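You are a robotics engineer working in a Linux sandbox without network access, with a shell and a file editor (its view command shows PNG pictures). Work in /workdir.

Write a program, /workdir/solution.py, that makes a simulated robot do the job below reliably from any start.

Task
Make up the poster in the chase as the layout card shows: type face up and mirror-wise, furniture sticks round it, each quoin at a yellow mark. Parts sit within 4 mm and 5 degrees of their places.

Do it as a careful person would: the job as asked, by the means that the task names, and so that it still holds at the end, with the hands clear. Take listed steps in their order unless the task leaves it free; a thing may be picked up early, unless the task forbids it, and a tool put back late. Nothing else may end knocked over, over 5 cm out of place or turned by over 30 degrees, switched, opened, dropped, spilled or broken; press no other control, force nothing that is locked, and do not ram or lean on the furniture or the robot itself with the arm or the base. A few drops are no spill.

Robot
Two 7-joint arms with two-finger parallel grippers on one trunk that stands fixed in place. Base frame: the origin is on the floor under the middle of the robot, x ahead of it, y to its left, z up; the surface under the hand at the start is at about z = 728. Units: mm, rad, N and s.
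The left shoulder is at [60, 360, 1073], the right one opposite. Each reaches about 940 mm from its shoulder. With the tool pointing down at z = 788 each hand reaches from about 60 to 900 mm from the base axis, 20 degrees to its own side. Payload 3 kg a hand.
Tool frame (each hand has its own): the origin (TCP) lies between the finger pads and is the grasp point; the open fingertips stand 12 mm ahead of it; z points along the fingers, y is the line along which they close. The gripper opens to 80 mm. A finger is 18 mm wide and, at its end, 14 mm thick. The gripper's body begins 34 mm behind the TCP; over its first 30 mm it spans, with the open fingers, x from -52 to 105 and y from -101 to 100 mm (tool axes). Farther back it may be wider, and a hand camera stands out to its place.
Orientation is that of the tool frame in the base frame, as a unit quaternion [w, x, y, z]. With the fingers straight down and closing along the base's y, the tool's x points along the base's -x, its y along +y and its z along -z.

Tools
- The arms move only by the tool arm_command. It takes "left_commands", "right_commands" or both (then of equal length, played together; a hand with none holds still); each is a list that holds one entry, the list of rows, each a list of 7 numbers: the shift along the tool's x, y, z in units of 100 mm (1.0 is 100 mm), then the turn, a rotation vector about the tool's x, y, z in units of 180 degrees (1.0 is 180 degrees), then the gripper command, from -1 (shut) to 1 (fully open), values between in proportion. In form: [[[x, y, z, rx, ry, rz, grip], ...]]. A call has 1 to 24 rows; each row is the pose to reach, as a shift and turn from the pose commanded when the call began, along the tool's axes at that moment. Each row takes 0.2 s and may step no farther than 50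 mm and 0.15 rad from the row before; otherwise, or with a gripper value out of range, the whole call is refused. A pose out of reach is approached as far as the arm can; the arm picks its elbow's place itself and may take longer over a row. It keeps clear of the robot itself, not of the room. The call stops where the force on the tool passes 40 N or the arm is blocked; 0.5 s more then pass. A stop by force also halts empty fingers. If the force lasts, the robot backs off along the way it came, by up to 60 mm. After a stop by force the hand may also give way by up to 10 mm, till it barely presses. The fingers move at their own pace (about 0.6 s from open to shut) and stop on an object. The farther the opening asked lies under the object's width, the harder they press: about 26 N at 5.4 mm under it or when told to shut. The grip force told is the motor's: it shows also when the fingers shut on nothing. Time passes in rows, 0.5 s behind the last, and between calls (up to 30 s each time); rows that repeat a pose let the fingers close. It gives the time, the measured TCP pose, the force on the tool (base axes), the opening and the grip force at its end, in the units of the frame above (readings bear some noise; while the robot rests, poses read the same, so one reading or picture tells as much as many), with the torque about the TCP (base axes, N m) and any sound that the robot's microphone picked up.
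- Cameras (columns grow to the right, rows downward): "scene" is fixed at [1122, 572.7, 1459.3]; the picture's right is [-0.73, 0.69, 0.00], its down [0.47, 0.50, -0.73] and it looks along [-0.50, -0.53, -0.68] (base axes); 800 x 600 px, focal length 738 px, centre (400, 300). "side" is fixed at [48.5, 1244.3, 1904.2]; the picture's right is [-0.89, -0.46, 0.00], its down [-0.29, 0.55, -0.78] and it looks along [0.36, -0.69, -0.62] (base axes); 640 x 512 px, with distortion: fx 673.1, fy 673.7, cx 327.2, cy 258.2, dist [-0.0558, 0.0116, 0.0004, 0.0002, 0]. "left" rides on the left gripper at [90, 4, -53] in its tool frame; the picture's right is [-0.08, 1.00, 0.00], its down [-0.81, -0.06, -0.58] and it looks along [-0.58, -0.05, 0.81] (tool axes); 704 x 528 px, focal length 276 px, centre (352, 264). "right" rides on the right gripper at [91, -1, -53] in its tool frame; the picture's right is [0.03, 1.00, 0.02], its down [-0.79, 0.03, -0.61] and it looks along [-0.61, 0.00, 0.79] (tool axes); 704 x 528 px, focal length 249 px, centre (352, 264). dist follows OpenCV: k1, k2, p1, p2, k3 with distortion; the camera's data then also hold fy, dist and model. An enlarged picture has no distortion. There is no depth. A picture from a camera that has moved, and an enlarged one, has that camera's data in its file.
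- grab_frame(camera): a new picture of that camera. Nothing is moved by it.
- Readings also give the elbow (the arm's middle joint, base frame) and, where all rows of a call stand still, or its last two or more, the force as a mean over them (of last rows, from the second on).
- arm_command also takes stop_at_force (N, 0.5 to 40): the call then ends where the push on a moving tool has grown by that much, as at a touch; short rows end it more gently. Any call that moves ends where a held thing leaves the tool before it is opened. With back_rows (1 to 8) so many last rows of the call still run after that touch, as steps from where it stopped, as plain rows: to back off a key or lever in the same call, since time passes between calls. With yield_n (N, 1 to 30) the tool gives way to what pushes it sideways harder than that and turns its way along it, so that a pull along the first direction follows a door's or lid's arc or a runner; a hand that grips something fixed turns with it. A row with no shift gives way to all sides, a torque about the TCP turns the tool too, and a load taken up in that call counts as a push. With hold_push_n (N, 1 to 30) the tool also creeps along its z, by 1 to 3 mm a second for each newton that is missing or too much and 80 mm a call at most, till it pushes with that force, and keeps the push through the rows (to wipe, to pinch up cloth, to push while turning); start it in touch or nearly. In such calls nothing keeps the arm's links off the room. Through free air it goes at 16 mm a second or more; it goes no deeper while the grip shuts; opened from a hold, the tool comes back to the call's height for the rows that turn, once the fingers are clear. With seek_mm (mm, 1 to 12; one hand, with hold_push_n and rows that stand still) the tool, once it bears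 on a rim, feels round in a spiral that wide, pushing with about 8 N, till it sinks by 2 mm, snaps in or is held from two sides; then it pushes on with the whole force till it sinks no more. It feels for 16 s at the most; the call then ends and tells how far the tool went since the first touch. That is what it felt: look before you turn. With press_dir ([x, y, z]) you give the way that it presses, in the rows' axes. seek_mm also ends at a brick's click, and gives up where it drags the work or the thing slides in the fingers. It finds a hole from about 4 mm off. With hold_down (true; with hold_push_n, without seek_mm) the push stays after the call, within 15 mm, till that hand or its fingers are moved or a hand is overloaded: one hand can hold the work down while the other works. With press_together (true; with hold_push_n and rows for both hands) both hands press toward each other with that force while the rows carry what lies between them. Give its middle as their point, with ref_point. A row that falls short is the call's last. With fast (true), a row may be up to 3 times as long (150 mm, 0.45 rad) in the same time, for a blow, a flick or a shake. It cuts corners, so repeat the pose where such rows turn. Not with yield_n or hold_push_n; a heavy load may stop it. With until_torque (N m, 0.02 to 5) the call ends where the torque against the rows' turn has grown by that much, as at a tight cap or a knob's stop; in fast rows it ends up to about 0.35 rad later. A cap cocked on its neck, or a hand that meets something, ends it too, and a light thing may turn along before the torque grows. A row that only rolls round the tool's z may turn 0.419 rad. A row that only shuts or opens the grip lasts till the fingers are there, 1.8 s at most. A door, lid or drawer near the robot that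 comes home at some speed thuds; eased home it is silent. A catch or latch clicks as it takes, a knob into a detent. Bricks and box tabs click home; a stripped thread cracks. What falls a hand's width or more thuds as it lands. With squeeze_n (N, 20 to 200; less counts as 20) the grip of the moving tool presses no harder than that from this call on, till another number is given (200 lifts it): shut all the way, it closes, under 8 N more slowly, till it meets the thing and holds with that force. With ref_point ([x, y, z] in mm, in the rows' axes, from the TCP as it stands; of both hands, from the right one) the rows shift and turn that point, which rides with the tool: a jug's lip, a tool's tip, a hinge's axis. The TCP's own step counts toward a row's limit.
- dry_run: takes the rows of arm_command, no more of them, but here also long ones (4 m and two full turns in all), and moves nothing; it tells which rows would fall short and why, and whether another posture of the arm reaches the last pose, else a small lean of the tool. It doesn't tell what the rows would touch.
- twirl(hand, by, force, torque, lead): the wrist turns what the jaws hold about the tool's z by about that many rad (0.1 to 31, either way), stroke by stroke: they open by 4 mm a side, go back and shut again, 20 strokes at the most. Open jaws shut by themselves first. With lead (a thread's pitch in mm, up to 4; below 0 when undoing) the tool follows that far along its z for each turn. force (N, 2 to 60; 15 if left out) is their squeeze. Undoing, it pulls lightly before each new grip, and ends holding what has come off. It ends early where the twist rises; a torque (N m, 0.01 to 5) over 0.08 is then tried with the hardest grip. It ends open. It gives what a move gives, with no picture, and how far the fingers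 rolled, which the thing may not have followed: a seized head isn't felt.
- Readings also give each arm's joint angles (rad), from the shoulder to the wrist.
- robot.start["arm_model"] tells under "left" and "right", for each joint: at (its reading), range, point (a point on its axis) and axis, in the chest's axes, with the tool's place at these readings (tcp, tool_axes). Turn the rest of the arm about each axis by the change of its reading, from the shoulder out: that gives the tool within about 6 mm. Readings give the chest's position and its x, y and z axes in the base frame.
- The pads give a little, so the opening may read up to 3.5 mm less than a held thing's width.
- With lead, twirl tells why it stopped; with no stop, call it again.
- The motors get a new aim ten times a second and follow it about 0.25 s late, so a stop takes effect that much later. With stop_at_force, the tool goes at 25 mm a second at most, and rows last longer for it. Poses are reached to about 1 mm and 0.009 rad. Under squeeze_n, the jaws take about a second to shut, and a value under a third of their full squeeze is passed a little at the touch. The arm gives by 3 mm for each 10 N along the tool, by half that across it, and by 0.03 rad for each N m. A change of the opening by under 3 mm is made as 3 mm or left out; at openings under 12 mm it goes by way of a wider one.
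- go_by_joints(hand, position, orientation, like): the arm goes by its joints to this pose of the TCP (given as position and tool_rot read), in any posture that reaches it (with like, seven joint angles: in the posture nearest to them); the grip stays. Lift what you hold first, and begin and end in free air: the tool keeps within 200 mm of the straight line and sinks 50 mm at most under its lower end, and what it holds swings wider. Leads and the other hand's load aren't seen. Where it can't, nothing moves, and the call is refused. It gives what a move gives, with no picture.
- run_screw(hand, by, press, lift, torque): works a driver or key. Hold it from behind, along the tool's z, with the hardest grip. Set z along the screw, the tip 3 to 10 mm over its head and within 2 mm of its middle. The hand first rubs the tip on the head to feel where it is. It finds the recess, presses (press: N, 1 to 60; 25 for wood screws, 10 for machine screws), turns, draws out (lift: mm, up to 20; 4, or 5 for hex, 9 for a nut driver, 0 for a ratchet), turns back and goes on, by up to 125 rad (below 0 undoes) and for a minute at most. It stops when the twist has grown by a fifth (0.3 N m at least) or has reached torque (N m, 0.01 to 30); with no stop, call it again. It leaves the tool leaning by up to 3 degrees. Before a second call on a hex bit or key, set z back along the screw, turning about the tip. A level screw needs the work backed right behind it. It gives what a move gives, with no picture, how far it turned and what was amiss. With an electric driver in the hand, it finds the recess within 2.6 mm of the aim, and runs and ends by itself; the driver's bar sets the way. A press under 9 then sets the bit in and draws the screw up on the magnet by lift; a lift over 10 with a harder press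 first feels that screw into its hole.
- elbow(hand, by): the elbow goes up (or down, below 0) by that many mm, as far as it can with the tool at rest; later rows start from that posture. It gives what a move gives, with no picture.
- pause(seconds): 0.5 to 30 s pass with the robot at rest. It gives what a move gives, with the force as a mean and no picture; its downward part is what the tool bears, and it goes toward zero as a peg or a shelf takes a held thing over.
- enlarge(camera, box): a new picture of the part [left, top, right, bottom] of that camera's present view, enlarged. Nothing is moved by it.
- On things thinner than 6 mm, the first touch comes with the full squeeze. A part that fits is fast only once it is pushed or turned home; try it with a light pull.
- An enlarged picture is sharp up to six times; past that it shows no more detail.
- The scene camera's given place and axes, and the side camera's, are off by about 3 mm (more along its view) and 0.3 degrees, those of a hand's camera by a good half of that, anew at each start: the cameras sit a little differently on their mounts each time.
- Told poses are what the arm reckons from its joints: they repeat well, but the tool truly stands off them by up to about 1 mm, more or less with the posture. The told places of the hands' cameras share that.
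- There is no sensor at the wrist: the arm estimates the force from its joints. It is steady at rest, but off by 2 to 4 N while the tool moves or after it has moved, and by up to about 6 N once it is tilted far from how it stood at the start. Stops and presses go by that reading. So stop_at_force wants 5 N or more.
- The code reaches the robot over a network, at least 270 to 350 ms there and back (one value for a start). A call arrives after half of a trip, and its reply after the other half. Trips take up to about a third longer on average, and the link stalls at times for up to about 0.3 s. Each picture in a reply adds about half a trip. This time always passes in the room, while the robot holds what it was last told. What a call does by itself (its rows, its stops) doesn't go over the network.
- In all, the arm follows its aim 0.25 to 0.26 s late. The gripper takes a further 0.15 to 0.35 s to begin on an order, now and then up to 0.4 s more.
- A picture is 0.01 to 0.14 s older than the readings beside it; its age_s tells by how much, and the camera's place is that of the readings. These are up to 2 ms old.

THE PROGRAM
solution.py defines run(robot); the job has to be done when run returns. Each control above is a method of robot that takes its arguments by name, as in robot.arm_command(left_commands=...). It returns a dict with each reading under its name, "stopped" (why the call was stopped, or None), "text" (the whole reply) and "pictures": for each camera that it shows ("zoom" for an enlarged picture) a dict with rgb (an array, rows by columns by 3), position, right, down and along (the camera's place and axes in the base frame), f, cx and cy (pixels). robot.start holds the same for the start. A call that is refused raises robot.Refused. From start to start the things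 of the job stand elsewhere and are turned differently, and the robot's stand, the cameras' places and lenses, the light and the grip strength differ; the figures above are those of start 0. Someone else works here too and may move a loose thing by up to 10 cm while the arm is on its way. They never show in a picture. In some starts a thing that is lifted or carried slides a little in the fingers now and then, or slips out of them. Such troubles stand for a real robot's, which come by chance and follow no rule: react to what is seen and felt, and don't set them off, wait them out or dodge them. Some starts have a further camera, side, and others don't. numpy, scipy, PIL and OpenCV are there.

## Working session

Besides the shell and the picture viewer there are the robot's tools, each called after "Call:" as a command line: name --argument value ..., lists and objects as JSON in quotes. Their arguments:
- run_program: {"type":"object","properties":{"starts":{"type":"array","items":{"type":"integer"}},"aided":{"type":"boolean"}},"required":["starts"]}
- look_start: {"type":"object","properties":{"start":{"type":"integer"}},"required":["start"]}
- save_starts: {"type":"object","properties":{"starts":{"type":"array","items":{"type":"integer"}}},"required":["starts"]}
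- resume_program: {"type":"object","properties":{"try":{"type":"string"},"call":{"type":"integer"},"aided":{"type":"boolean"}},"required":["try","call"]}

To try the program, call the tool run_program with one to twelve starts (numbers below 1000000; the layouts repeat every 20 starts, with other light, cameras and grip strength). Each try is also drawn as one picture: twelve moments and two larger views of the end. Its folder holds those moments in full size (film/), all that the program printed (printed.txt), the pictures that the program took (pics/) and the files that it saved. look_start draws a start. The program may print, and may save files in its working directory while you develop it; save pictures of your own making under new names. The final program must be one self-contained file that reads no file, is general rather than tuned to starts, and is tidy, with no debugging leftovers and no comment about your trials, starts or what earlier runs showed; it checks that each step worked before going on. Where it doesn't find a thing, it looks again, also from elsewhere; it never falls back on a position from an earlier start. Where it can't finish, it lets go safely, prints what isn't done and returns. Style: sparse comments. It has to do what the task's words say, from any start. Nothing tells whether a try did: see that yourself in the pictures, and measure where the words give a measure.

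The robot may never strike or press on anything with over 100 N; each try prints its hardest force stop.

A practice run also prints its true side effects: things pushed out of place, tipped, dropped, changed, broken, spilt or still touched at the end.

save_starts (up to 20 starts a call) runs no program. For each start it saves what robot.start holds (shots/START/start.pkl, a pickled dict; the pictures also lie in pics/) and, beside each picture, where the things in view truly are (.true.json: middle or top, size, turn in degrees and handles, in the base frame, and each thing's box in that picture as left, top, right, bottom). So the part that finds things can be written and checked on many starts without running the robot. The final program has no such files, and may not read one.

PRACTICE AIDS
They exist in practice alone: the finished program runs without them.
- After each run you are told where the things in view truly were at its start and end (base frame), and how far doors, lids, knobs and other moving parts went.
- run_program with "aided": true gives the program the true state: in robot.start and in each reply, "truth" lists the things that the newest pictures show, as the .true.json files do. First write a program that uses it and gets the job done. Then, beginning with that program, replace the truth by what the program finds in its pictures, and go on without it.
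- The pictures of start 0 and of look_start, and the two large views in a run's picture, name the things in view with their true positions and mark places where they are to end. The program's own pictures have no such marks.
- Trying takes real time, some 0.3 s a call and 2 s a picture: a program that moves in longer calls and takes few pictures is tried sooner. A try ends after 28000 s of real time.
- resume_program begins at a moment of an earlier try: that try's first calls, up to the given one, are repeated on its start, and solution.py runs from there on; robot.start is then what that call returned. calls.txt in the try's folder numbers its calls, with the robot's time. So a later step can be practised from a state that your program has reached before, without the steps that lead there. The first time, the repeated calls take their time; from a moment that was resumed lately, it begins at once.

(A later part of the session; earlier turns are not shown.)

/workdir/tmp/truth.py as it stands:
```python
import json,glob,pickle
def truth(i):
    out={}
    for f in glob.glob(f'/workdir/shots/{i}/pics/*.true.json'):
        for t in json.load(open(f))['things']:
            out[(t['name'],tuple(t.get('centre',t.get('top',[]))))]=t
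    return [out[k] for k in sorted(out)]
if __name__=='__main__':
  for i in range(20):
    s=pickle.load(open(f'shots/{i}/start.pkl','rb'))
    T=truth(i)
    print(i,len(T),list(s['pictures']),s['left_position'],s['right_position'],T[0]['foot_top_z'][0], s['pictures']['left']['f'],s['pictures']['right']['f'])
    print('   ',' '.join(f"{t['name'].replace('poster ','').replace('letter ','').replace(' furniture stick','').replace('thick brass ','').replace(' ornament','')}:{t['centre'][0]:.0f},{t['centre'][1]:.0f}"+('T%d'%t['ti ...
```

View /workdir/tmp/a.png

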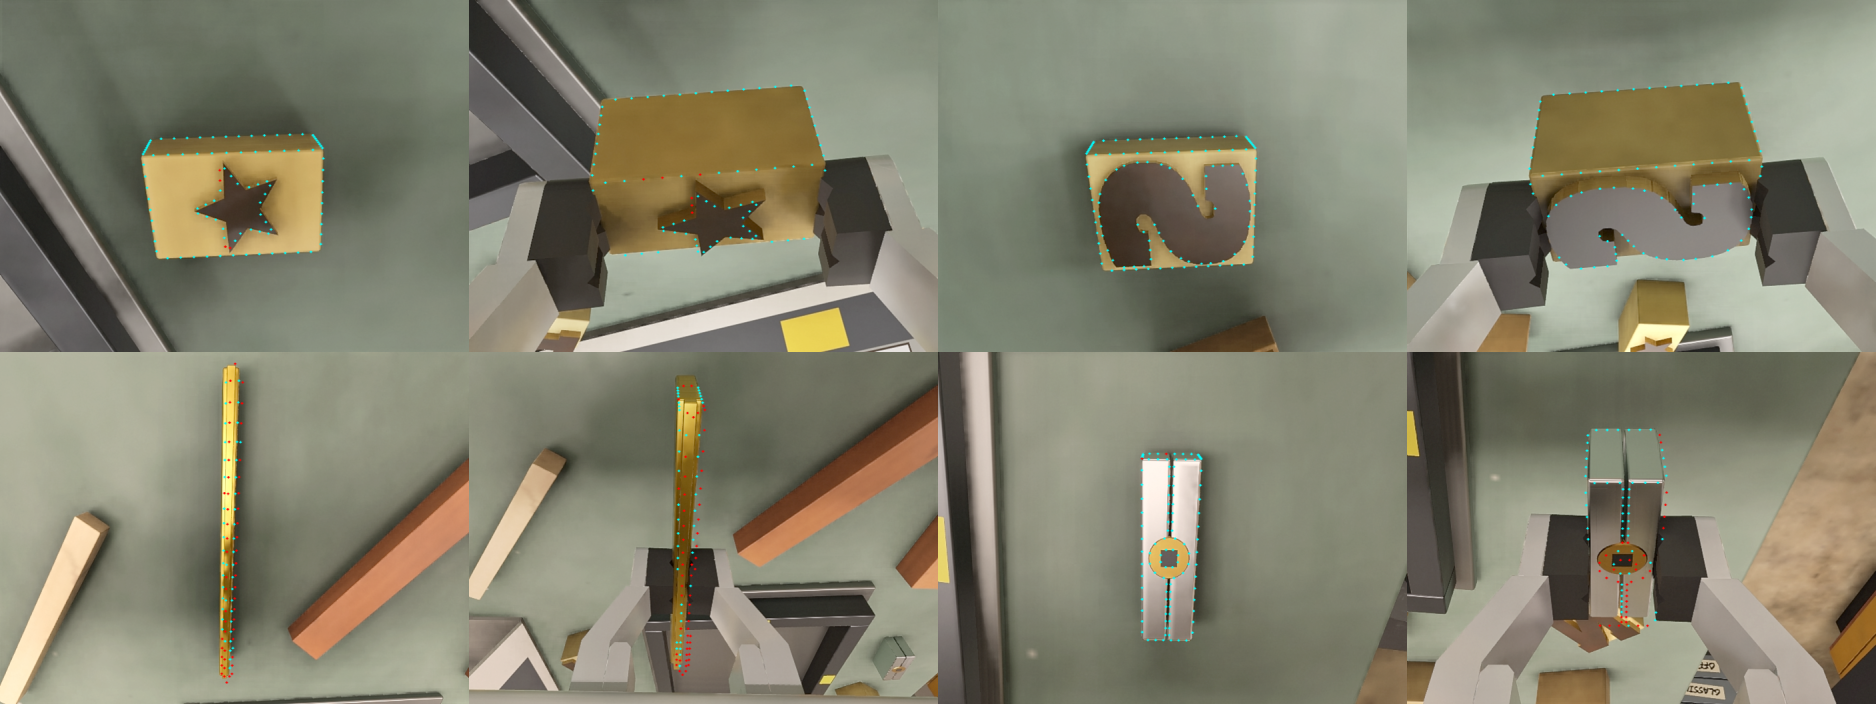

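```bash
cd /workdir && ls . dev runs tmp | head -120 && cat dev/p0_geometry.py dev/p1_things.py
```

```text
.:
dev
pics
runs
shots
solution.py
start0
tmp

dev:
base0.py
base1.py
ds.py
p0_geometry.py
p1_things.py
p2_vision.py
vis.py

runs:
002_start8
003_start8
004_start8
005_start8
006_start0
006_start1
006_start10
006_start11
006_start12
006_start2
006_start3
006_start4
006_start5
006_start6
006_start7
006_start9

tmp:
a.png
b.png
c.png
m1.py
m2.py
scenes0.png
scenes1.png
scenes2.png
scenes3.png
t1.py
truth.py
"""Makes up the PRINT SALE forme in the chase. Units: mm, rad, N."""
import itertools

import cv2
import numpy as np
from scipy.spatial.transform import Rotation

X, Y, Z = np.eye(3)


# ---------------------------------------------------------------- geometry

def rot(vector):
    return cv2.Rodrigues(np.array(vector, float))[0]


def rot_z(angle):
    return rot([0, 0, angle])


def rotvec(matrix):
    return Rotation.from_matrix(matrix).as_rotvec()


def norm(v):
    return np.linalg.norm(v, axis=-1)


def unit(v):
    return v / (norm(v)[..., None] + 1e-12)


def wrap(angle):
    return (angle + np.pi) % (2 * np.pi) - np.pi


class Pose:
    def __init__(self, p=(0, 0, 0), R=np.eye(3)):
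        self.p, self.R = np.array(p, float), np.array(R, float)

    def __matmul__(self, other):
        return Pose(self(other.p), self.R @ other.R)

    def __call__(self, points):
        return np.asarray(points, float) @ self.R.T + self.p

    def inv(self):
        return Pose(-self.R.T @ self.p, self.R.T)

    def moved(self, shift=(0, 0, 0), turn=(0, 0, 0)):
        return Pose(self.p + shift, rot(turn) @ self.R)

    @property
    def yaw(self):
        return np.arctan2(self.R[1, 0] - self.R[0, 1], self.R[0, 0] + self.R[1, 1])

    @property
    def tilt(self):
        return np.arccos(np.clip(self.R[2, 2], -1, 1))


class Box:
    SIGNS = np.array(list(itertools.product((-1, 1), repeat=3)))

    def __init__(self, pose, half):
        self.pose, self.half = pose, np.array(half, float)

    @staticmethod
    def between(a, b):
        return Box(Pose(np.add(a, b) / 2), np.abs(np.subtract(b, a)) / 2)

    def at(self, pose):
        return Box(pose @ self.pose, self.half)

    def grown(self, by):
        return Box(self.pose, self.half + by)

    def corners(self):
        return self.pose(self.SIGNS * self.half)

    def hides(self, points, eye):
        start = (points - self.pose.p) @ self.pose.R
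        way = (eye - points) @ self.pose.R + 1e-9
        a, b = (0.2 - self.half - start) / way, (self.half - 0.2 - start) / way
        enter, leave = np.minimum(a, b).max(1), np.maximum(a, b).min(1)
        return (enter < leave) & (leave > 0) & (enter < 1)

    def gap(self, other):
        """Width of the widest separating slab; below zero where the boxes overlap."""
        a, b = self.pose.R.T, other.pose.R.T
        crossed = a[:, None, [1, 2, 0]] * b[:, [2, 0, 1]] - a[:, None, [2, 0, 1]] * b[:, [1, 2, 0]]
        axes = np.vstack([a, b, unit(crossed[norm(crossed) > 0.01])])
        apart = np.abs(axes @ (other.pose.p - self.pose.p))
        return (apart - np.abs(axes @ a.T) @ self.half - np.abs(axes @ b.T) @ other.half).max()


def clearance(boxes, others, limit=30.0):
    for a, b in itertools.product(boxes, others):
        if norm(a.pose.p - b.pose.p) - norm(a.half) - norm(b.half) < limit:
            limit = min(limit, a.gap(b))
    return limit


# ---------------------------------------------------------------- the things

class Shape:
    """A solid as points on its edges, each with its tangent and the normals of its two faces."""

    def __init__(self, kind, size, blocks, outlines=(), screens=(), symmetries=()):
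        self.kind, self.size = kind, np.array(size, float)
        self.box = Box(Pose(), self.size / 2)
        self.blocks, self.screens = list(blocks), list(blocks) + list(screens)
        self.symmetries = [np.eye(3)] + [rot(np.pi * axis) for axis in symmetries]
        lines = []
        for block, i, s, t in itertools.product(blocks, range(3), (-1, 1), (-1, 1)):
            along, n1, n2 = np.roll(np.eye(3), -i, 0) * [[1], [s], [t]]
            a, b = block.pose(block.half * [n1 + n2 - along, n1 + n2 + along])
            lines.append((a, b, n1, n2))
        for pose, polygon in outlines:
            corners = pose(np.c_[polygon, np.zeros(len(polygon))])
            lines += [(a, b, pose.R[:, 2], pose.R[:, 2]) for a, b in zip(corners, np.roll(corners, 1, 0))]
        rows = []
        for a, b, n1, n2 in lines:
            count = int(min(norm(b - a) / 2.5, 2 * np.sqrt(norm(b - a))))
            rows += [(a + (b - a) * (k + 0.75) / (count + 0.5), unit(b - a), n1, n2) for k in range(count)]
        rows = np.array(rows)
        self.points, self.tangents, self.normals = rows[:, 0], rows[:, 1], rows[:, 2:]


TYPE_HIGH, RELIEF, BODY, MEASURE, FURNITURE_HIGH = 23.3, 2.5, 42.0, 139.0, 16.0

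# Width of each sort and the outline of its face, seen from above; ";" starts a counter.
GLYPHS = {
    "T": (29, "-7.2,-19.5 -7.2,-11.5 -5,-11 -5,11.2 -7.1,11.2 -7.2,7.6 -13,7.6 -13,19.5 13,19.5 13,7.6 "
              "7.2,7.6 7.1,11.2 5,11.2 5,-11 7.2,-11.5 7.2,-19.5"),
    "N": (33, "-13.3,-19.5 -13.3,11 -15,11.5 -15,19.5 -4.1,19.5 -4.1,11.5 -5.6,11.1 -5.6,0 3.1,19.5 15,19.5 "
              "15,11.5 13.4,11 13.4,-11.1 15,-11.6 15,-19.5 4.1,-19.5 4.1,-11.5 5.6,-11.2 5.6,2 -4,-19.5"),
    "I": (16, "6.5,-19.5 -6.5,-19.5 -6.5,-11.6 -4.9,-11.1 -4.9,11.1 -6.5,11.6 -6.5,19.5 6.5,19.5 6.5,11.6 "
              "4.9,11.1 4.9,-11.1 6.5,-11.6"),
    "R": (31, "-14,-19.5 -14,-11.7 -12.5,-11.3 -11.8,-4 -9,-1.3 -11.5,1.4 -12.6,4.8 -12.6,11.4 -11,16 "
              "-8.7,18.1 -4.5,19.5 14,19.5 14,11.5 12.3,11.1 12.3,-11.1 14,-11.6 14,-19.5 -0.6,-19.5 "
              "-0.6,-11.7 1.7,-11.3 1.7,-3.3 -0.7,-3.3 -2.2,-5.1 -2.4,-19.5; "
              "1.5,3.2 1.5,11.3 -0.9,11.3 -2.2,9.8 -2.2,4.6 -1.2,3.3"),
    "P": (30, "-2.9,-19.5 -2.9,-11.5 0.7,-11.2 0.7,-4.4 -7.8,-3.5 -11.6,-0.8 -13.5,4.2 -13.5,10.3 -11.9,15.8 "
              "-9.7,18 -6.1,19.5 13.5,19.5 13.5,11.6 11.5,11 11.5,-11 13.4,-11.6 13.4,-19.5; "
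              "-1.6,3.2 0.8,3.3 0.8,11.3 -1.4,11.3 -2.6,10 -2.6,4.7"),
    "star": (24, "6.5,-9 0,-4.7 -6.5,-9 -4.5,-1.5 -10.5,3.4 -2.8,3.8 0,11 2.8,3.8 10.5,3.4 4.5,-1.5"),
    "E": (27, "-12,-19.5 -12,-3.4 -4.2,-3.4 -4,-11.2 0.4,-11.2 0.4,-2.9 -2.7,-2.2 -2.7,3.1 0.4,3.8 0.4,11.2 "
              "-4,11.2 -4.2,4.4 -12,4.4 -12,19.5 12,19.5 12,11.6 10.3,11.2 10.3,-11.2 12,-11.6 12,-19.5"),
    "L": (26, "11.5,-19.5 -11.5,-19.5 -11.5,-6.7 -4.3,-6.7 -4.2,-11.2 -0.3,-11.2 -0.3,11.1 -3.7,11.7 "
              "-3.7,19.5 11.5,19.5 11.5,11.6 9.8,11.1 9.8,-11.1 11.5,-11.6"),
    "A": (33, "15,-19.5 1.8,-19.5 1.8,-11.4 4,-10.9 3.4,-7.3 -1.7,-7.3 -2.2,-10.9 -0.1,-11.4 -0.1,-19.5 "
              "-15,-19.5 -15,-11.4 -13.5,-11 -6.7,19.5 6.9,19.5 13.5,-11 15,-11.4; -0.6,-1.6 2.6,-1.6 1,8.1"),
    "S": (29, "-2.5,-19.5 -7.6,-18.1 -10.9,-15.2 -12.9,-10.3 -12.9,-4.2 -10.8,0.8 -6.9,3.9 -0.3,6.8 0.9,8.5 "
              "0.2,10.4 -3.2,10.4 -4.1,8.2 -11.5,8.2 -11.5,16.6 -4.9,19.3 1.4,19.6 5.4,19.1 9.3,17.2 11.9,14 "
              "12.9,10.9 12.8,4.5 10.3,-0.7 7.8,-2.8 0.3,-6.3 -0.8,-8 0.2,-10 3.2,-9.8 4.1,-7.3 12.8,-7.3 "
              "12.8,-16.8 6,-19.3"),
}


def rectangle(x, y, width, height):
    return np.array([[-1, -1], [1, -1], [1, 1], [-1, 1]]) * [width / 2, height / 2] + [x, y]


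def sort_shape(name):
    width, text = GLYPHS[name]
    polygons = [np.array([pair.split(",") for pair in loop.split()], float) for loop in text.split(";")]
    top = TYPE_HIGH / 2
    body = Box.between([-width / 2, -BODY / 2, -top], [width / 2, BODY / 2, top - RELIEF])
    face = Box.between([*polygons[0].min(0), top - RELIEF - 0.2], [*polygons[0].max(0), top])
    return Shape(name, [width, BODY, TYPE_HIGH], [body], [(Pose(top * Z), p) for p in polygons], [face],
                 [Z] if name == "I" else [])


def stick_shape(kind, width):
    size = np.array([MEASURE, width, FURNITURE_HIGH])
    return Shape(kind, size, [Box(Pose(), size / 2)], symmetries=[Z, X, Y])


def rule_shape(RULEFACE=1.5, RULERELIEF=RELIEF):
    end, top = MEASURE / 2, TYPE_HIGH / 2
    body = Box.between([-end, -3, -top], [end, 3, top - RULERELIEF])
    face = Box.between([-end, -RULEFACE, top - RULERELIEF - 0.2], [end, RULEFACE, top])
    return Shape("rule", [MEASURE, 6, TYPE_HIGH], [body], [(Pose(top * Z), rectangle(0, 0, MEASURE, 2 * RULEFACE))],
                 [face], [Z])


def quoin_shape(QH=16.0, NUT=16.6, NR=6.0):
    turn = np.arange(12) * np.pi / 6
    nut = [1.02 * NR * np.c_[np.cos(turn), np.sin(turn)], rectangle(0, 0, 5, 5)]
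    body = Box.between([-26, -8, -8.3], [26, 8, QH - 8.3])
    slot = [(Pose((QH - 8.3) * Z), rectangle(x, 0, 20, 1.2)) for x in (-16, 16)]
    return Shape("quoin", [52, 16, 16.6], [body], slot + [(Pose((NUT - 8.3) * Z), p) for p in nut], symmetries=[Z])


SHAPES = {shape.kind: shape for shape in [stick_shape("wide", 21), stick_shape("narrow", 13), rule_shape(),
                                          quoin_shape(), *map(sort_shape, GLYPHS)]}

# Chase frame: origin on the bed in the inner corner at foot left, x to the right, y to the head.
INNER_X, INNER_Y, WALL, WALL_HIGH, BED_HIGH, BED_RIM = 191.7, 142.1, 14.0, 16.0, 6.0, 8.0
MARKS = np.array([[91.7, -WALL / 2, WALL_HIGH + 0.3], [INNER_X + WALL / 2, INNER_Y / 2, WALL_HIGH + 0.3]])


def chase_shape():
    walls = [Box.between([-WALL, -WALL, 0], [0, INNER_Y + WALL, WALL_HIGH]),
             Box.between([INNER_X, -WALL, 0], [INNER_X + WALL, INNER_Y + WALL, WALL_HIGH]),
             Box.between([0, -WALL, 0], [INNER_X, 0, WALL_HIGH]),
             Box.between([0, INNER_Y, 0], [INNER_X, INNER_Y + WALL, WALL_HIGH])]
    marks = [(Pose(MARKS[0]), rectangle(0, 0, 18, 10)), (Pose(MARKS[1]), rectangle(0, 0, 10, 18))]
    return Shape("chase", [INNER_X, INNER_Y, WALL_HIGH], walls, marks)


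CHASE = chase_shape()
BED = Box.between([-WALL - BED_RIM, -WALL - BED_RIM, -BED_HIGH],
                  [INNER_X + WALL + BED_RIM, INNER_Y + WALL + BED_RIM, 0])

TIP, FINGER_WIDE, FINGER_THICK = 12.2, 18.0, 14.5


def finger_boxes(opening):
    y = opening / 2
    tips = [Box.between([-FINGER_WIDE / 2, s * y, -7], [FINGER_WIDE / 2, s * (y + FINGER_THICK), TIP])
            for s in (-1, 1)]
    shanks = [Box(Pose([0, s * (y + 15), -16], rot(s * 0.52 * X)), [10.5, 5, 13]) for s in (-1, 1)]
    roots = [Box.between([-11, s * (y + 3), -42], [11, s * (y + 27), -26]) for s in (-1, 1)]
    return tips + shanks + roots


PALM = [Box.between([-24, -104, -125], [24, 104, -34]), Box.between([-55, -20, -90], [-24, 20, -38])]
HAND = PALM + [Box.between([-33, -104, -125], [33, 104, -60]), Box.between([30, -26, -100], [122, 26, -40]),
               Box.between([-65, -95, -290], [65, 95, -110])]
```

```bash
cd /workdir && cat dev/p2_vision.py dev/ds.py dev/vis.py
```

```text
# ---------------------------------------------------------------- vision

BINS = 12


class View:
    """A picture with its camera, and the boxes (the hand) that stand before it."""

    def __init__(self, rgb, camera, f, centre, screens=()):
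        self.rgb, self.camera, self.f, self.centre = rgb, camera, f, np.array(centre, float)
        self.screens = list(screens)
        self.extent = np.array(rgb.shape[1::-1])
        r, g, b = cv2.split(cv2.GaussianBlur(rgb.astype(np.float32), (0, 0), 0.7))
        grey = (r + g + b) / 3
        light = cv2.blur(grey, (21, 21)) + 20
        self.edges = np.zeros((*grey.shape, 2), np.float32)
        for channel in (grey, 1.5 * (r - g), 1.2 * ((r + g) / 2 - b)):
            dx, dy = (cv2.Scharr(channel, -1, i, 1 - i, scale=1 / 32) / light for i in (1, 0))
            self.edges += np.dstack([dx * dx - dy * dy, 2 * dx * dy])

    def project(self, points):
        local = (points - self.camera.p) @ self.camera.R
        return self.centre + self.f * local[..., :2] / np.maximum(local[..., 2:], 1)

    def shows(self, pixels):
        return ((pixels > 2) & (pixels < self.extent - 3)).all(-1)

    def on_level(self, pixels, z):
        flat = (np.asarray(pixels, float) - self.centre) / self.f
        way = flat @ self.camera.R[:, :2].T + self.camera.R[:, 2]
        return self.camera.p + way * (z - self.camera.p[2]) / np.minimum(way[..., 2:], -1e-3)

    def colour(self, points):
        return sample(self.rgb, self.project(points)[None])[0].astype(float)

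    def open_to(self, points, screens=()):
        free = self.shows(self.project(points))
        for box in [*self.screens, *screens]:
            free &= ~box.hides(points, self.camera.p)
        return free

    def plan(self, low, high, z, pitch):
        """The same picture from a camera that looks straight down, at `pitch` mm a pixel on level z."""
        size = tuple(int(n) for n in np.subtract(high, low) / pitch)
        columns, rows = np.meshgrid(low[0] + pitch * np.arange(size[0]), high[1] - pitch * np.arange(size[1]))
        pixels = self.project(np.dstack([columns, rows, np.full_like(rows, z)]))
        eye = self.camera.p
        shrink = pitch * self.f / norm(eye - [*np.add(low, high) / 2, z])
        rgb = sample(cv2.GaussianBlur(self.rgb, (0, 0), max(0.3, 0.35 * shrink)), pixels)
        view = View(rgb, Pose(eye, np.diag([1, -1, -1])), (eye[2] - z) / pitch,
                    [(eye[0] - low[0]) / pitch, (high[1] - eye[1]) / pitch], self.screens)
        view.edges[~self.shows(pixels)] = 0
        return view

    def responses(self):
        """For each of BINS directions, how clearly an edge with that normal lies at or beside each pixel."""
        strength = np.sqrt(norm(self.edges))
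        angle = np.arctan2(self.edges[..., 1], self.edges[..., 0]) / 2
        clear = np.clip((strength - 0.012) / 0.04, 0, 1) * np.clip(
            1.6 * strength / (cv2.dilate(strength, np.ones((3, 3))) + 1e-6) - 0.6, 0, 1)
        maps = []
        for k in range(BINS):
            off = np.abs((angle - k * np.pi / BINS + np.pi / 2) % np.pi - np.pi / 2)
            exact = (clear * np.clip(2 - off / 0.22, 0, 1)).astype(np.float32)
            maps.append((100 * np.maximum(exact, 0.75 * cv2.dilate(exact, np.ones((3, 3))))).astype(np.uint16))
        return maps


def sample(image, pixels):
    pixels = np.clip(pixels, -5, 5000).astype(np.float32)
    return cv2.remap(image, pixels, None, cv2.INTER_LINEAR, borderMode=cv2.BORDER_REPLICATE)


def visible_edges(shape, pose, view, screens=()):
    """The edge points that the view shows: places, pixels, picture normals, and which lie on the silhouette."""
    points = pose(shape.points)
    facing = np.einsum("nij,nj->ni", shape.normals @ pose.R.T, unit(view.camera.p - points))
    keep = np.flatnonzero(facing.max(1) > 0.04)
    keep = keep[view.open_to(points[keep], [*screens, *(box.at(pose) for box in shape.screens)])]
    points = points[keep]
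    pixels = view.project(points)
    along = unit(view.project(points + 0.5 * shape.tangents[keep] @ pose.R.T) - pixels)
    crease = (facing[keep].min(1) > 0) & (facing[keep, 0] != facing[keep, 1])
    return points, pixels, along[:, ::-1] * [1, -1], ~crease


def match_edges(shape, pose, view, reach, screens=()):
    """Pairs edge points with picture edges up to `reach` mm away.

    Gives the points, the way in which each is off, how far (mm), how clear the edge is, and mm per pixel.
    """
    points, pixels, normals, outer = visible_edges(shape, pose, view, screens)
    if not len(points):
        return points, points, *np.zeros((4, 0))
    local = (points - view.camera.p) @ view.camera.R
    ways = np.c_[normals, -(normals * local[:, :2]).sum(1) / local[:, 2]] @ view.camera.R.T
    pitch = local[:, 2] / view.f / norm(ways)
    span = np.clip(reach / pitch, 1.6, 30)
    steps = np.arange(-np.ceil(span.max()) - 1, np.ceil(span.max()) + 2)
    field = sample(view.edges, pixels[:, None] + steps[:, None] * normals[:, None])
    across = np.einsum("nkc,nc->nk", field, np.c_[normals[:, 0] ** 2 - normals[:, 1] ** 2, 2 * normals.prod(1)])
    strength = np.sqrt(np.maximum(across, 0))
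    before, here, after = strength[:, :-2], strength[:, 1:-1], strength[:, 2:]
    aligned = np.clip((across / (norm(field) + 1e-12) - 0.6) / 0.3, 0, 1)[:, 1:-1]
    clear = (here >= before) * (here > after) * aligned * here ** 2 / (here ** 2 + 0.016 ** 2)
    off = steps[1:-1] + np.clip(0.5 * (after - before) / np.maximum(2 * here - before - after, 1e-9), -1, 1)
    merit = clear * here ** 0.3 * np.maximum(1 - (off / span[:, None]) ** 2, 0)
    pick = np.arange(len(points)), merit.argmax(1)
    return points, unit(ways), off[pick] * pitch, clear[pick] * (merit[pick] > 0), pitch, np.where(outer, 1, 0.5)


def edge_terms(shape, pose, view, reach, screens=()):
    points, ways, off, clear, pitch, share = match_edges(shape, pose, view, reach, screens)
    weight = share * clear / (1 + (2.5 * off / np.maximum(reach, 1.6 * pitch)) ** 2) / (0.5 ** 2 + pitch ** 2)
    return points, ways, off, weight


def support(shape, pose, views, screens=()):
    """How much of the shape's edges the views confirm (0 to 1)."""
    found, expected = 0.0, 4.0
    for view in views:
        _, _, off, clear, pitch, share = match_edges(shape, pose, view, 1.0, screens)
        found += (share * clear * np.clip(2 - np.abs(off) / np.hypot(0.45, 0.6 * pitch), 0, 1)).sum()
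        expected += share.sum()
    return found / expected


FLAT = (20, 20, 0.6, 0.002, 0.002, 0.5)
FREE = (20, 20, 20, 0.5, 0.5, 0.5)


def fit(shape, pose, views, freedom=FLAT, reaches=(3, 2, 1.2, 0.8, 0.8), screens=(), axes=np.eye(3)):
    """Moves the pose till the shape's edges lie on those in the views; `freedom` is its spread along `axes`."""
    start, state = pose, np.zeros(6)
    basis = np.kron(np.eye(2), axes) * freedom
    for reach in reaches:
        normal, pull = np.eye(6), -state
        for view in views:
            points, ways, off, weight = edge_terms(shape, pose, view, reach, screens)
            rows = np.c_[ways, np.cross(points - pose.p, ways)] @ basis
            normal, pull = normal + rows.T * weight @ rows, pull + rows.T * weight @ off
        state = state + np.linalg.solve(normal, pull)
        pose = start.moved(*np.split(basis @ state, 2))
    return pose


import sys,os; sys.path.insert(0,'/workdir/dev'); sys.path.insert(0,'/workdir/tmp')
from vis import sheet, load
import glob, pickle, time
for f in sorted(glob.glob('/workdir/dev/p[0-9]_*.py')): exec(compile(open(f).read(),f,'exec'))
np.set_printoptions(precision=2,suppress=True,linewidth=200)
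from truth import truth
def kind(n):
    for k in ('wide','narrow','rule','quoin','star'):
        if k in n: return k
    return n[-1].upper()
def mkview(l,fix=None):
    c=l['cam']; tool=Pose(l['p'],l['R']); cam=Pose(c['position'],np.array([c['right'],c['down'],c['along']]).T)
    if fix is not None:
        cam=cam.moved(tool.R@fix[:3]+fix[6:9],tool.R@fix[3:6]); tool=tool.moved(fix[6:9])
    v=View(c['rgb'],cam,c['f'],[c['cx']-.5,c['cy']-.5],[b.grown(1).at(tool) for b in finger_boxes(l['width'])+PALM]); v.tool=tool
    return v
def tpose(t,z0=None):
    s=SHAPES[kind(t['name'])]
    return Pose([*t['centre'][:2],t['centre'][2] if z0 is None else z0+s.size[2]/2],rot_z(np.radians(t['yaw'])))
def draw(v,items,scale=1,screens=(),gamma=.7):
    im=cv2.resize((255*(v.rgb/255.)**gamma).astype(np.uint8),None,fx=scale,fy=scale,interpolation=cv2.INTER_CUBIC)
    for s,p in items:
        pts,ways,off,clear,pitch,sh=match_edges(s,p,v,1.0,screens)
        ok=clear*np.clip(2-np.abs(off)/np.hypot(.45,.6*pitch),0,1)
        for q,o in zip(v.project(pts),ok): cv2.circle(im,tuple(int(x) for x in ((q+.5)*scale-.5)*16),20,(0,255,255) if o>.5 else (255,0,0),-1,cv2.LINE_AA,4)
    return im
RUNS=[0,1,2,3,4,5,6,7,9,10,11,12]
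import numpy as np, cv2, pickle
def sheet(ims, cols, fn, size=None, labels=None):
    ims=[np.ascontiguousarray(i) for i in ims]
    ims=[cv2.cvtColor(i,cv2.COLOR_GRAY2RGB) if i.ndim==2 else i for i in ims]
    if size: ims=[cv2.resize(i,size,interpolation=cv2.INTER_AREA) for i in ims]
    H=max(i.shape[0] for i in ims); W=max(i.shape[1] for i in ims)
    rows=(len(ims)+cols-1)//cols
    out=np.zeros((rows*H,cols*W,3),np.uint8)
    for k,i in enumerate(ims):
        i=i.copy()
        if labels: cv2.putText(i,str(labels[k]),(4,16),0,.55,(0,0,0),3); cv2.putText(i,str(labels[k]),(4,16),0,.55,(255,255,0),1)
        out[k//cols*H:k//cols*H+i.shape[0],k%cols*W:k%cols*W+i.shape[1]]=i
    cv2.imwrite(fn,out[:,:,::-1])
def proj(c,P):
    d=np.asarray(P,float)-c['position']; z=d@c['along']
    return np.stack([c['cx']+c['f']*(d@c['right'])/z, c['cy']+c['f']*(d@c['down'])/z],-1)
def ray(c,u,v):
    d=c['along']+c['right']*(u-c['cx'])/c['f']+c['down']*(v-c['cy'])/c['f']
    return d/np.linalg.norm(d)
def load(run):
    L=pickle.load(open(f'/workdir/runs/{run}/log.pkl','rb'))
    for l in L:
        if 'cam' in l: l['cam']['rgb']=cv2.imdecode(l['cam']['rgb'],1)
    return L
```

```bash
cd /workdir && cat solution.py; cat tmp/truth.py
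```

```text
import numpy as np, pickle, cv2
from scipy.spatial.transform import Rotation as Rot
np.set_printoptions(precision=2, suppress=True, linewidth=200)
DOWN = np.diag([-1.0, 1.0, -1.0])
def rot(v): return Rot.from_rotvec(v).as_matrix()
def rz(a): return rot([0, 0, a])
def axes(q): return rot([q[4], q[5], 0]) @ rz(q[3]) @ DOWN
LOG = []
class Arm:
    def __init__(s, robot, h):
        s.r, s.h, s.side = robot, h, 1 if h == 'left' else -1
        s.read(robot.start); s.cp, s.cR = s.p.copy(), s.R.copy(); s.q = np.r_[s.p, 0, 0, 0]; s.w = 80
        c = robot.start['pictures'][h]
        s.t, s.M, s.f = s.R.T @ (c['position'] - s.p), s.R.T @ np.array([c['right'], c['down'], c['along']]).T, c['f']
    def read(s, r):
        s.last = r
        s.p = np.array(r[s.h + '_position']); s.R = Rot.from_quat(np.roll(r[s.h + '_tool_rot'], -1)).as_matrix()
        s.width = r[s.h + '_grip_width']; s.force = np.array(r[s.h + '_ft_force'])
    def go(s, q=None, w=None, step=45, hold=0, **kw):
        q = s.q if q is None else np.array(q, float); d = q - s.q
        if w is not None: s.w = w
        n = int(max(1, np.ceil(np.linalg.norm(d[:3]) / step), np.ceil((abs(d[3]) + np.hypot(d[4], d[5])) / .13)))
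        qs = [s.q + d * k / n for k in range(1, n + 1)] + [q] * hold
        while qs:
            now, qs = qs[:24], qs[24:]
            rows = [[*map(float, s.cR.T @ (x[:3] - s.cp) / 100), *map(float, Rot.from_matrix(s.cR.T @ axes(x)).as_rotvec() / np.pi), s.w / 40 - 1] for x in now]
            r = s.r.arm_command(**{s.h + '_commands': [rows]}, **kw); s.read(r)
            s.q = now[-1].copy(); s.cp, s.cR = s.q[:3].copy(), axes(s.q)
            extra = [l for l in r['text'].split('\n') if not l.startswith(('time', 'left_', 'right_', 'chest', 'left joints', 'right joints'))]
            if extra and not (len(extra) == 1 and 'as much as was asked' in extra[0]): print('   !!', r['time'], extra)
            if r['stopped'] or np.linalg.norm(s.p - s.cp) > 3:
                if not r['stopped']: print('   miss', s.p - s.cp)
                s.cp = s.p.copy(); s.q[:3] = s.p
                if Rot.from_matrix(s.cR.T @ s.R).magnitude() > .015:
                    s.cR = s.R.copy(); y = np.arctan2(-s.R[1, 0], -s.R[0, 0]); best = min(now, key=lambda x: np.linalg.norm(x[:3] - s.p) + 100 * np.linalg.norm(axes(x) - s.R)); s.q[3:] = best[3:]
                return r['stopped'] or 'short'
            s.cp += .3 * (s.p - s.cp)
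    def keep(s, c, tag, r, **kw):
        c = dict(c); c['rgb'] = cv2.imencode('.png', c['rgb'])[1]
        LOG.append(dict(tag=tag, hand=s.h, cam=c, p=s.p, R=s.R, width=s.width, truth=r.get('truth'), joints=s.last[s.h + '_joint angles'], **kw))
    def box(s, box, tag, **kw):
        r = s.r.enlarge(camera=s.h, box=box); s.keep(r['pictures']['zoom'], tag, r, **kw); return r
    def zoom(s, pts, tag, **kw):
        q = (np.array(pts) - s.p - s.R @ s.t) @ (s.R @ s.M)
        uv = [352, 264] + s.f * q[:, :2] / np.maximum(q[:, 2:], 5)
        lo, hi = np.clip(uv.min(0), 0, [600, 440]), np.clip(uv.max(0), [100, 80], [704, 528])
        return s.box([int(x) for x in (*lo, *hi)], tag, **kw)
    def campose(s, C, yaw, tilt):
        q = np.r_[0, 0, 0, yaw, (rz(yaw) @ [0, tilt, 0])[:2]]
        q[:3] = np.array(C) - axes(q) @ s.t
        return s.go(q, hold=1)
def ring(P, r): return [np.array(P) + [r * np.cos(a), r * np.sin(a), 0] for a in np.arange(8) * np.pi / 4]

def run(robot):
    try: work(robot)
    finally: pickle.dump(LOG, open('log.pkl', 'wb'))

def work(robot):
    arms = [Arm(robot, 'left'), Arm(robot, 'right')]
    T = {(t['name'], tuple(t['centre'])): t for t in robot.start['truth']}
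    z0 = robot.start['truth'][0]['foot_top_z'][0]
    def park(a): a.go([380, a.side * 470, 1020, 0, 0, 0])
    for a in arms: park(a)
    for a in arms:
        for y in (330, 110):
            a.campose([550, a.side * y + 20, 1090], 0, .3)
            a.box([117, 0, 587, 352], 'survey')
        for yaw, tilt in ((0, .3), (-1.5, .3), (-3, .3)):
            a.campose([600, 20, 1010], a.side * yaw, tilt)
            a.box([117, 0, 587, 352], 'chase')
        park(a)
    for a in arms:
        for k, t in enumerate(T.values()):
            c = np.array(t['centre'])
            if c[0] > 690 or (c[1] > 0) != (a.side > 0): continue
            az = np.arctan2(c[1] - a.side * 360, c[0] - 60)
            mid = az - a.side * .785
            yaw = mid + (np.radians(t['yaw']) - mid + np.pi / 2) % np.pi - np.pi / 2
            a.go([*(c[:2] + (rz(yaw) @ [50, 0, 0])[:2]), z0 + 110, yaw, 0, 0], w=80, hold=1)
            r = a.zoom(ring(c, max(t['size']) / 2 + 25), 'pre', name=t['name'])
            now = [x for x in r['truth'] if x['name'] == t['name'] and np.linalg.norm(np.array(x['centre']) - c) < 3]
            if not now:
                print('MOVED', t, r['truth']); continue
            over = 8 if k % 2 else 13
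            top = z0 + t['size'][2]
            a.go([*c[:2], top + 20, yaw, 0, 0], w=t['size'][1] + 12)
            if a.go([*c[:2], top + 12 - over, yaw, 0, 0], step=5, stop_at_force=10):
                print('blocked', t['name']); a.go(a.q + [0, 0, 80, 0, 0, 0]); continue
            a.go(w=0, hold=2); w0 = a.width; gf = a.last[a.h + '_grasp_force']
            qg = a.q.copy()
            s1 = a.go(qg + [0, 0, 45, 0, 0, 0], step=15, hold=1)
            L = t['size'][0] / 2 + 15
            def inhand(tag):
                r = a.zoom([a.p + a.R @ [x, y, z] for x in (-L, min(L, 75)) for y in (-35, 35) for z in (-5, 35)], tag, name=t['name'])
                me = min([x for x in r['truth'] if x['name'] == t['name']] or [t], key=lambda x: np.linalg.norm(x['centre'] - a.p))
                return a.R.T @ (me['centre'] - a.p), me['tilt'], a.width
            h1 = inhand('held1')
            s2 = s1 or a.go([600, 20, qg[2] + 45, -a.side * 1.57, 0, 0], step=35, hold=1)
            h2 = inhand('held2')
            print(t['name'], 'over', over, 'w', w0, gf, h1, h2)
            if s1 or s2 or a.width < 2:
                print('LOST', s1, s2); a.go(a.q + [0, 0, 80, 0, 0, 0], w=80); a.box([0, 0, 704, 528], 'lost'); continue
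            s3 = a.go(qg + [0, 0, 45, 0, 0, 0], step=35)
            if not s3:
                a.go(qg + [0, 0, 20, 0, 0, 0], step=15)
                a.go(qg - [0, 0, 3, 0, 0, 0], step=3, stop_at_force=6); print('      down at', a.p - qg[:3], a.width)
                a.go(w=t['size'][1] + 10, hold=1)
            else: print('LOST', s3)
            a.go(a.q + [0, 0, 70, 0, 0, 0])
        park(a)
import json,glob,pickle
def truth(i):
    out={}
    for f in glob.glob(f'/workdir/shots/{i}/pics/*.true.json'):
        for t in json.load(open(f))['things']:
            out[(t['name'],tuple(t.get('centre',t.get('top',[]))))]=t
    return [out[k] for k in sorted(out)]
if __name__=='__main__':
  for i in range(20):
    s=pickle.load(open(f'shots/{i}/start.pkl','rb'))
    T=truth(i)
    print(i,len(T),list(s['pictures']),s['left_position'],s['right_position'],T[0]['foot_top_z'][0], s['pictures']['left']['f'],s['pictures']['right']['f'])
    print('   ',' '.join(f"{t['name'].replace('poster ','').replace('letter ','').replace(' furniture stick','').replace('thick brass ','').replace(' ornament','')}:{t['centre'][0]:.0f},{t['centre'][1]:.0f}"+('T%d'%t['tilt'] if t['tilt'] else '') for t in T))
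```

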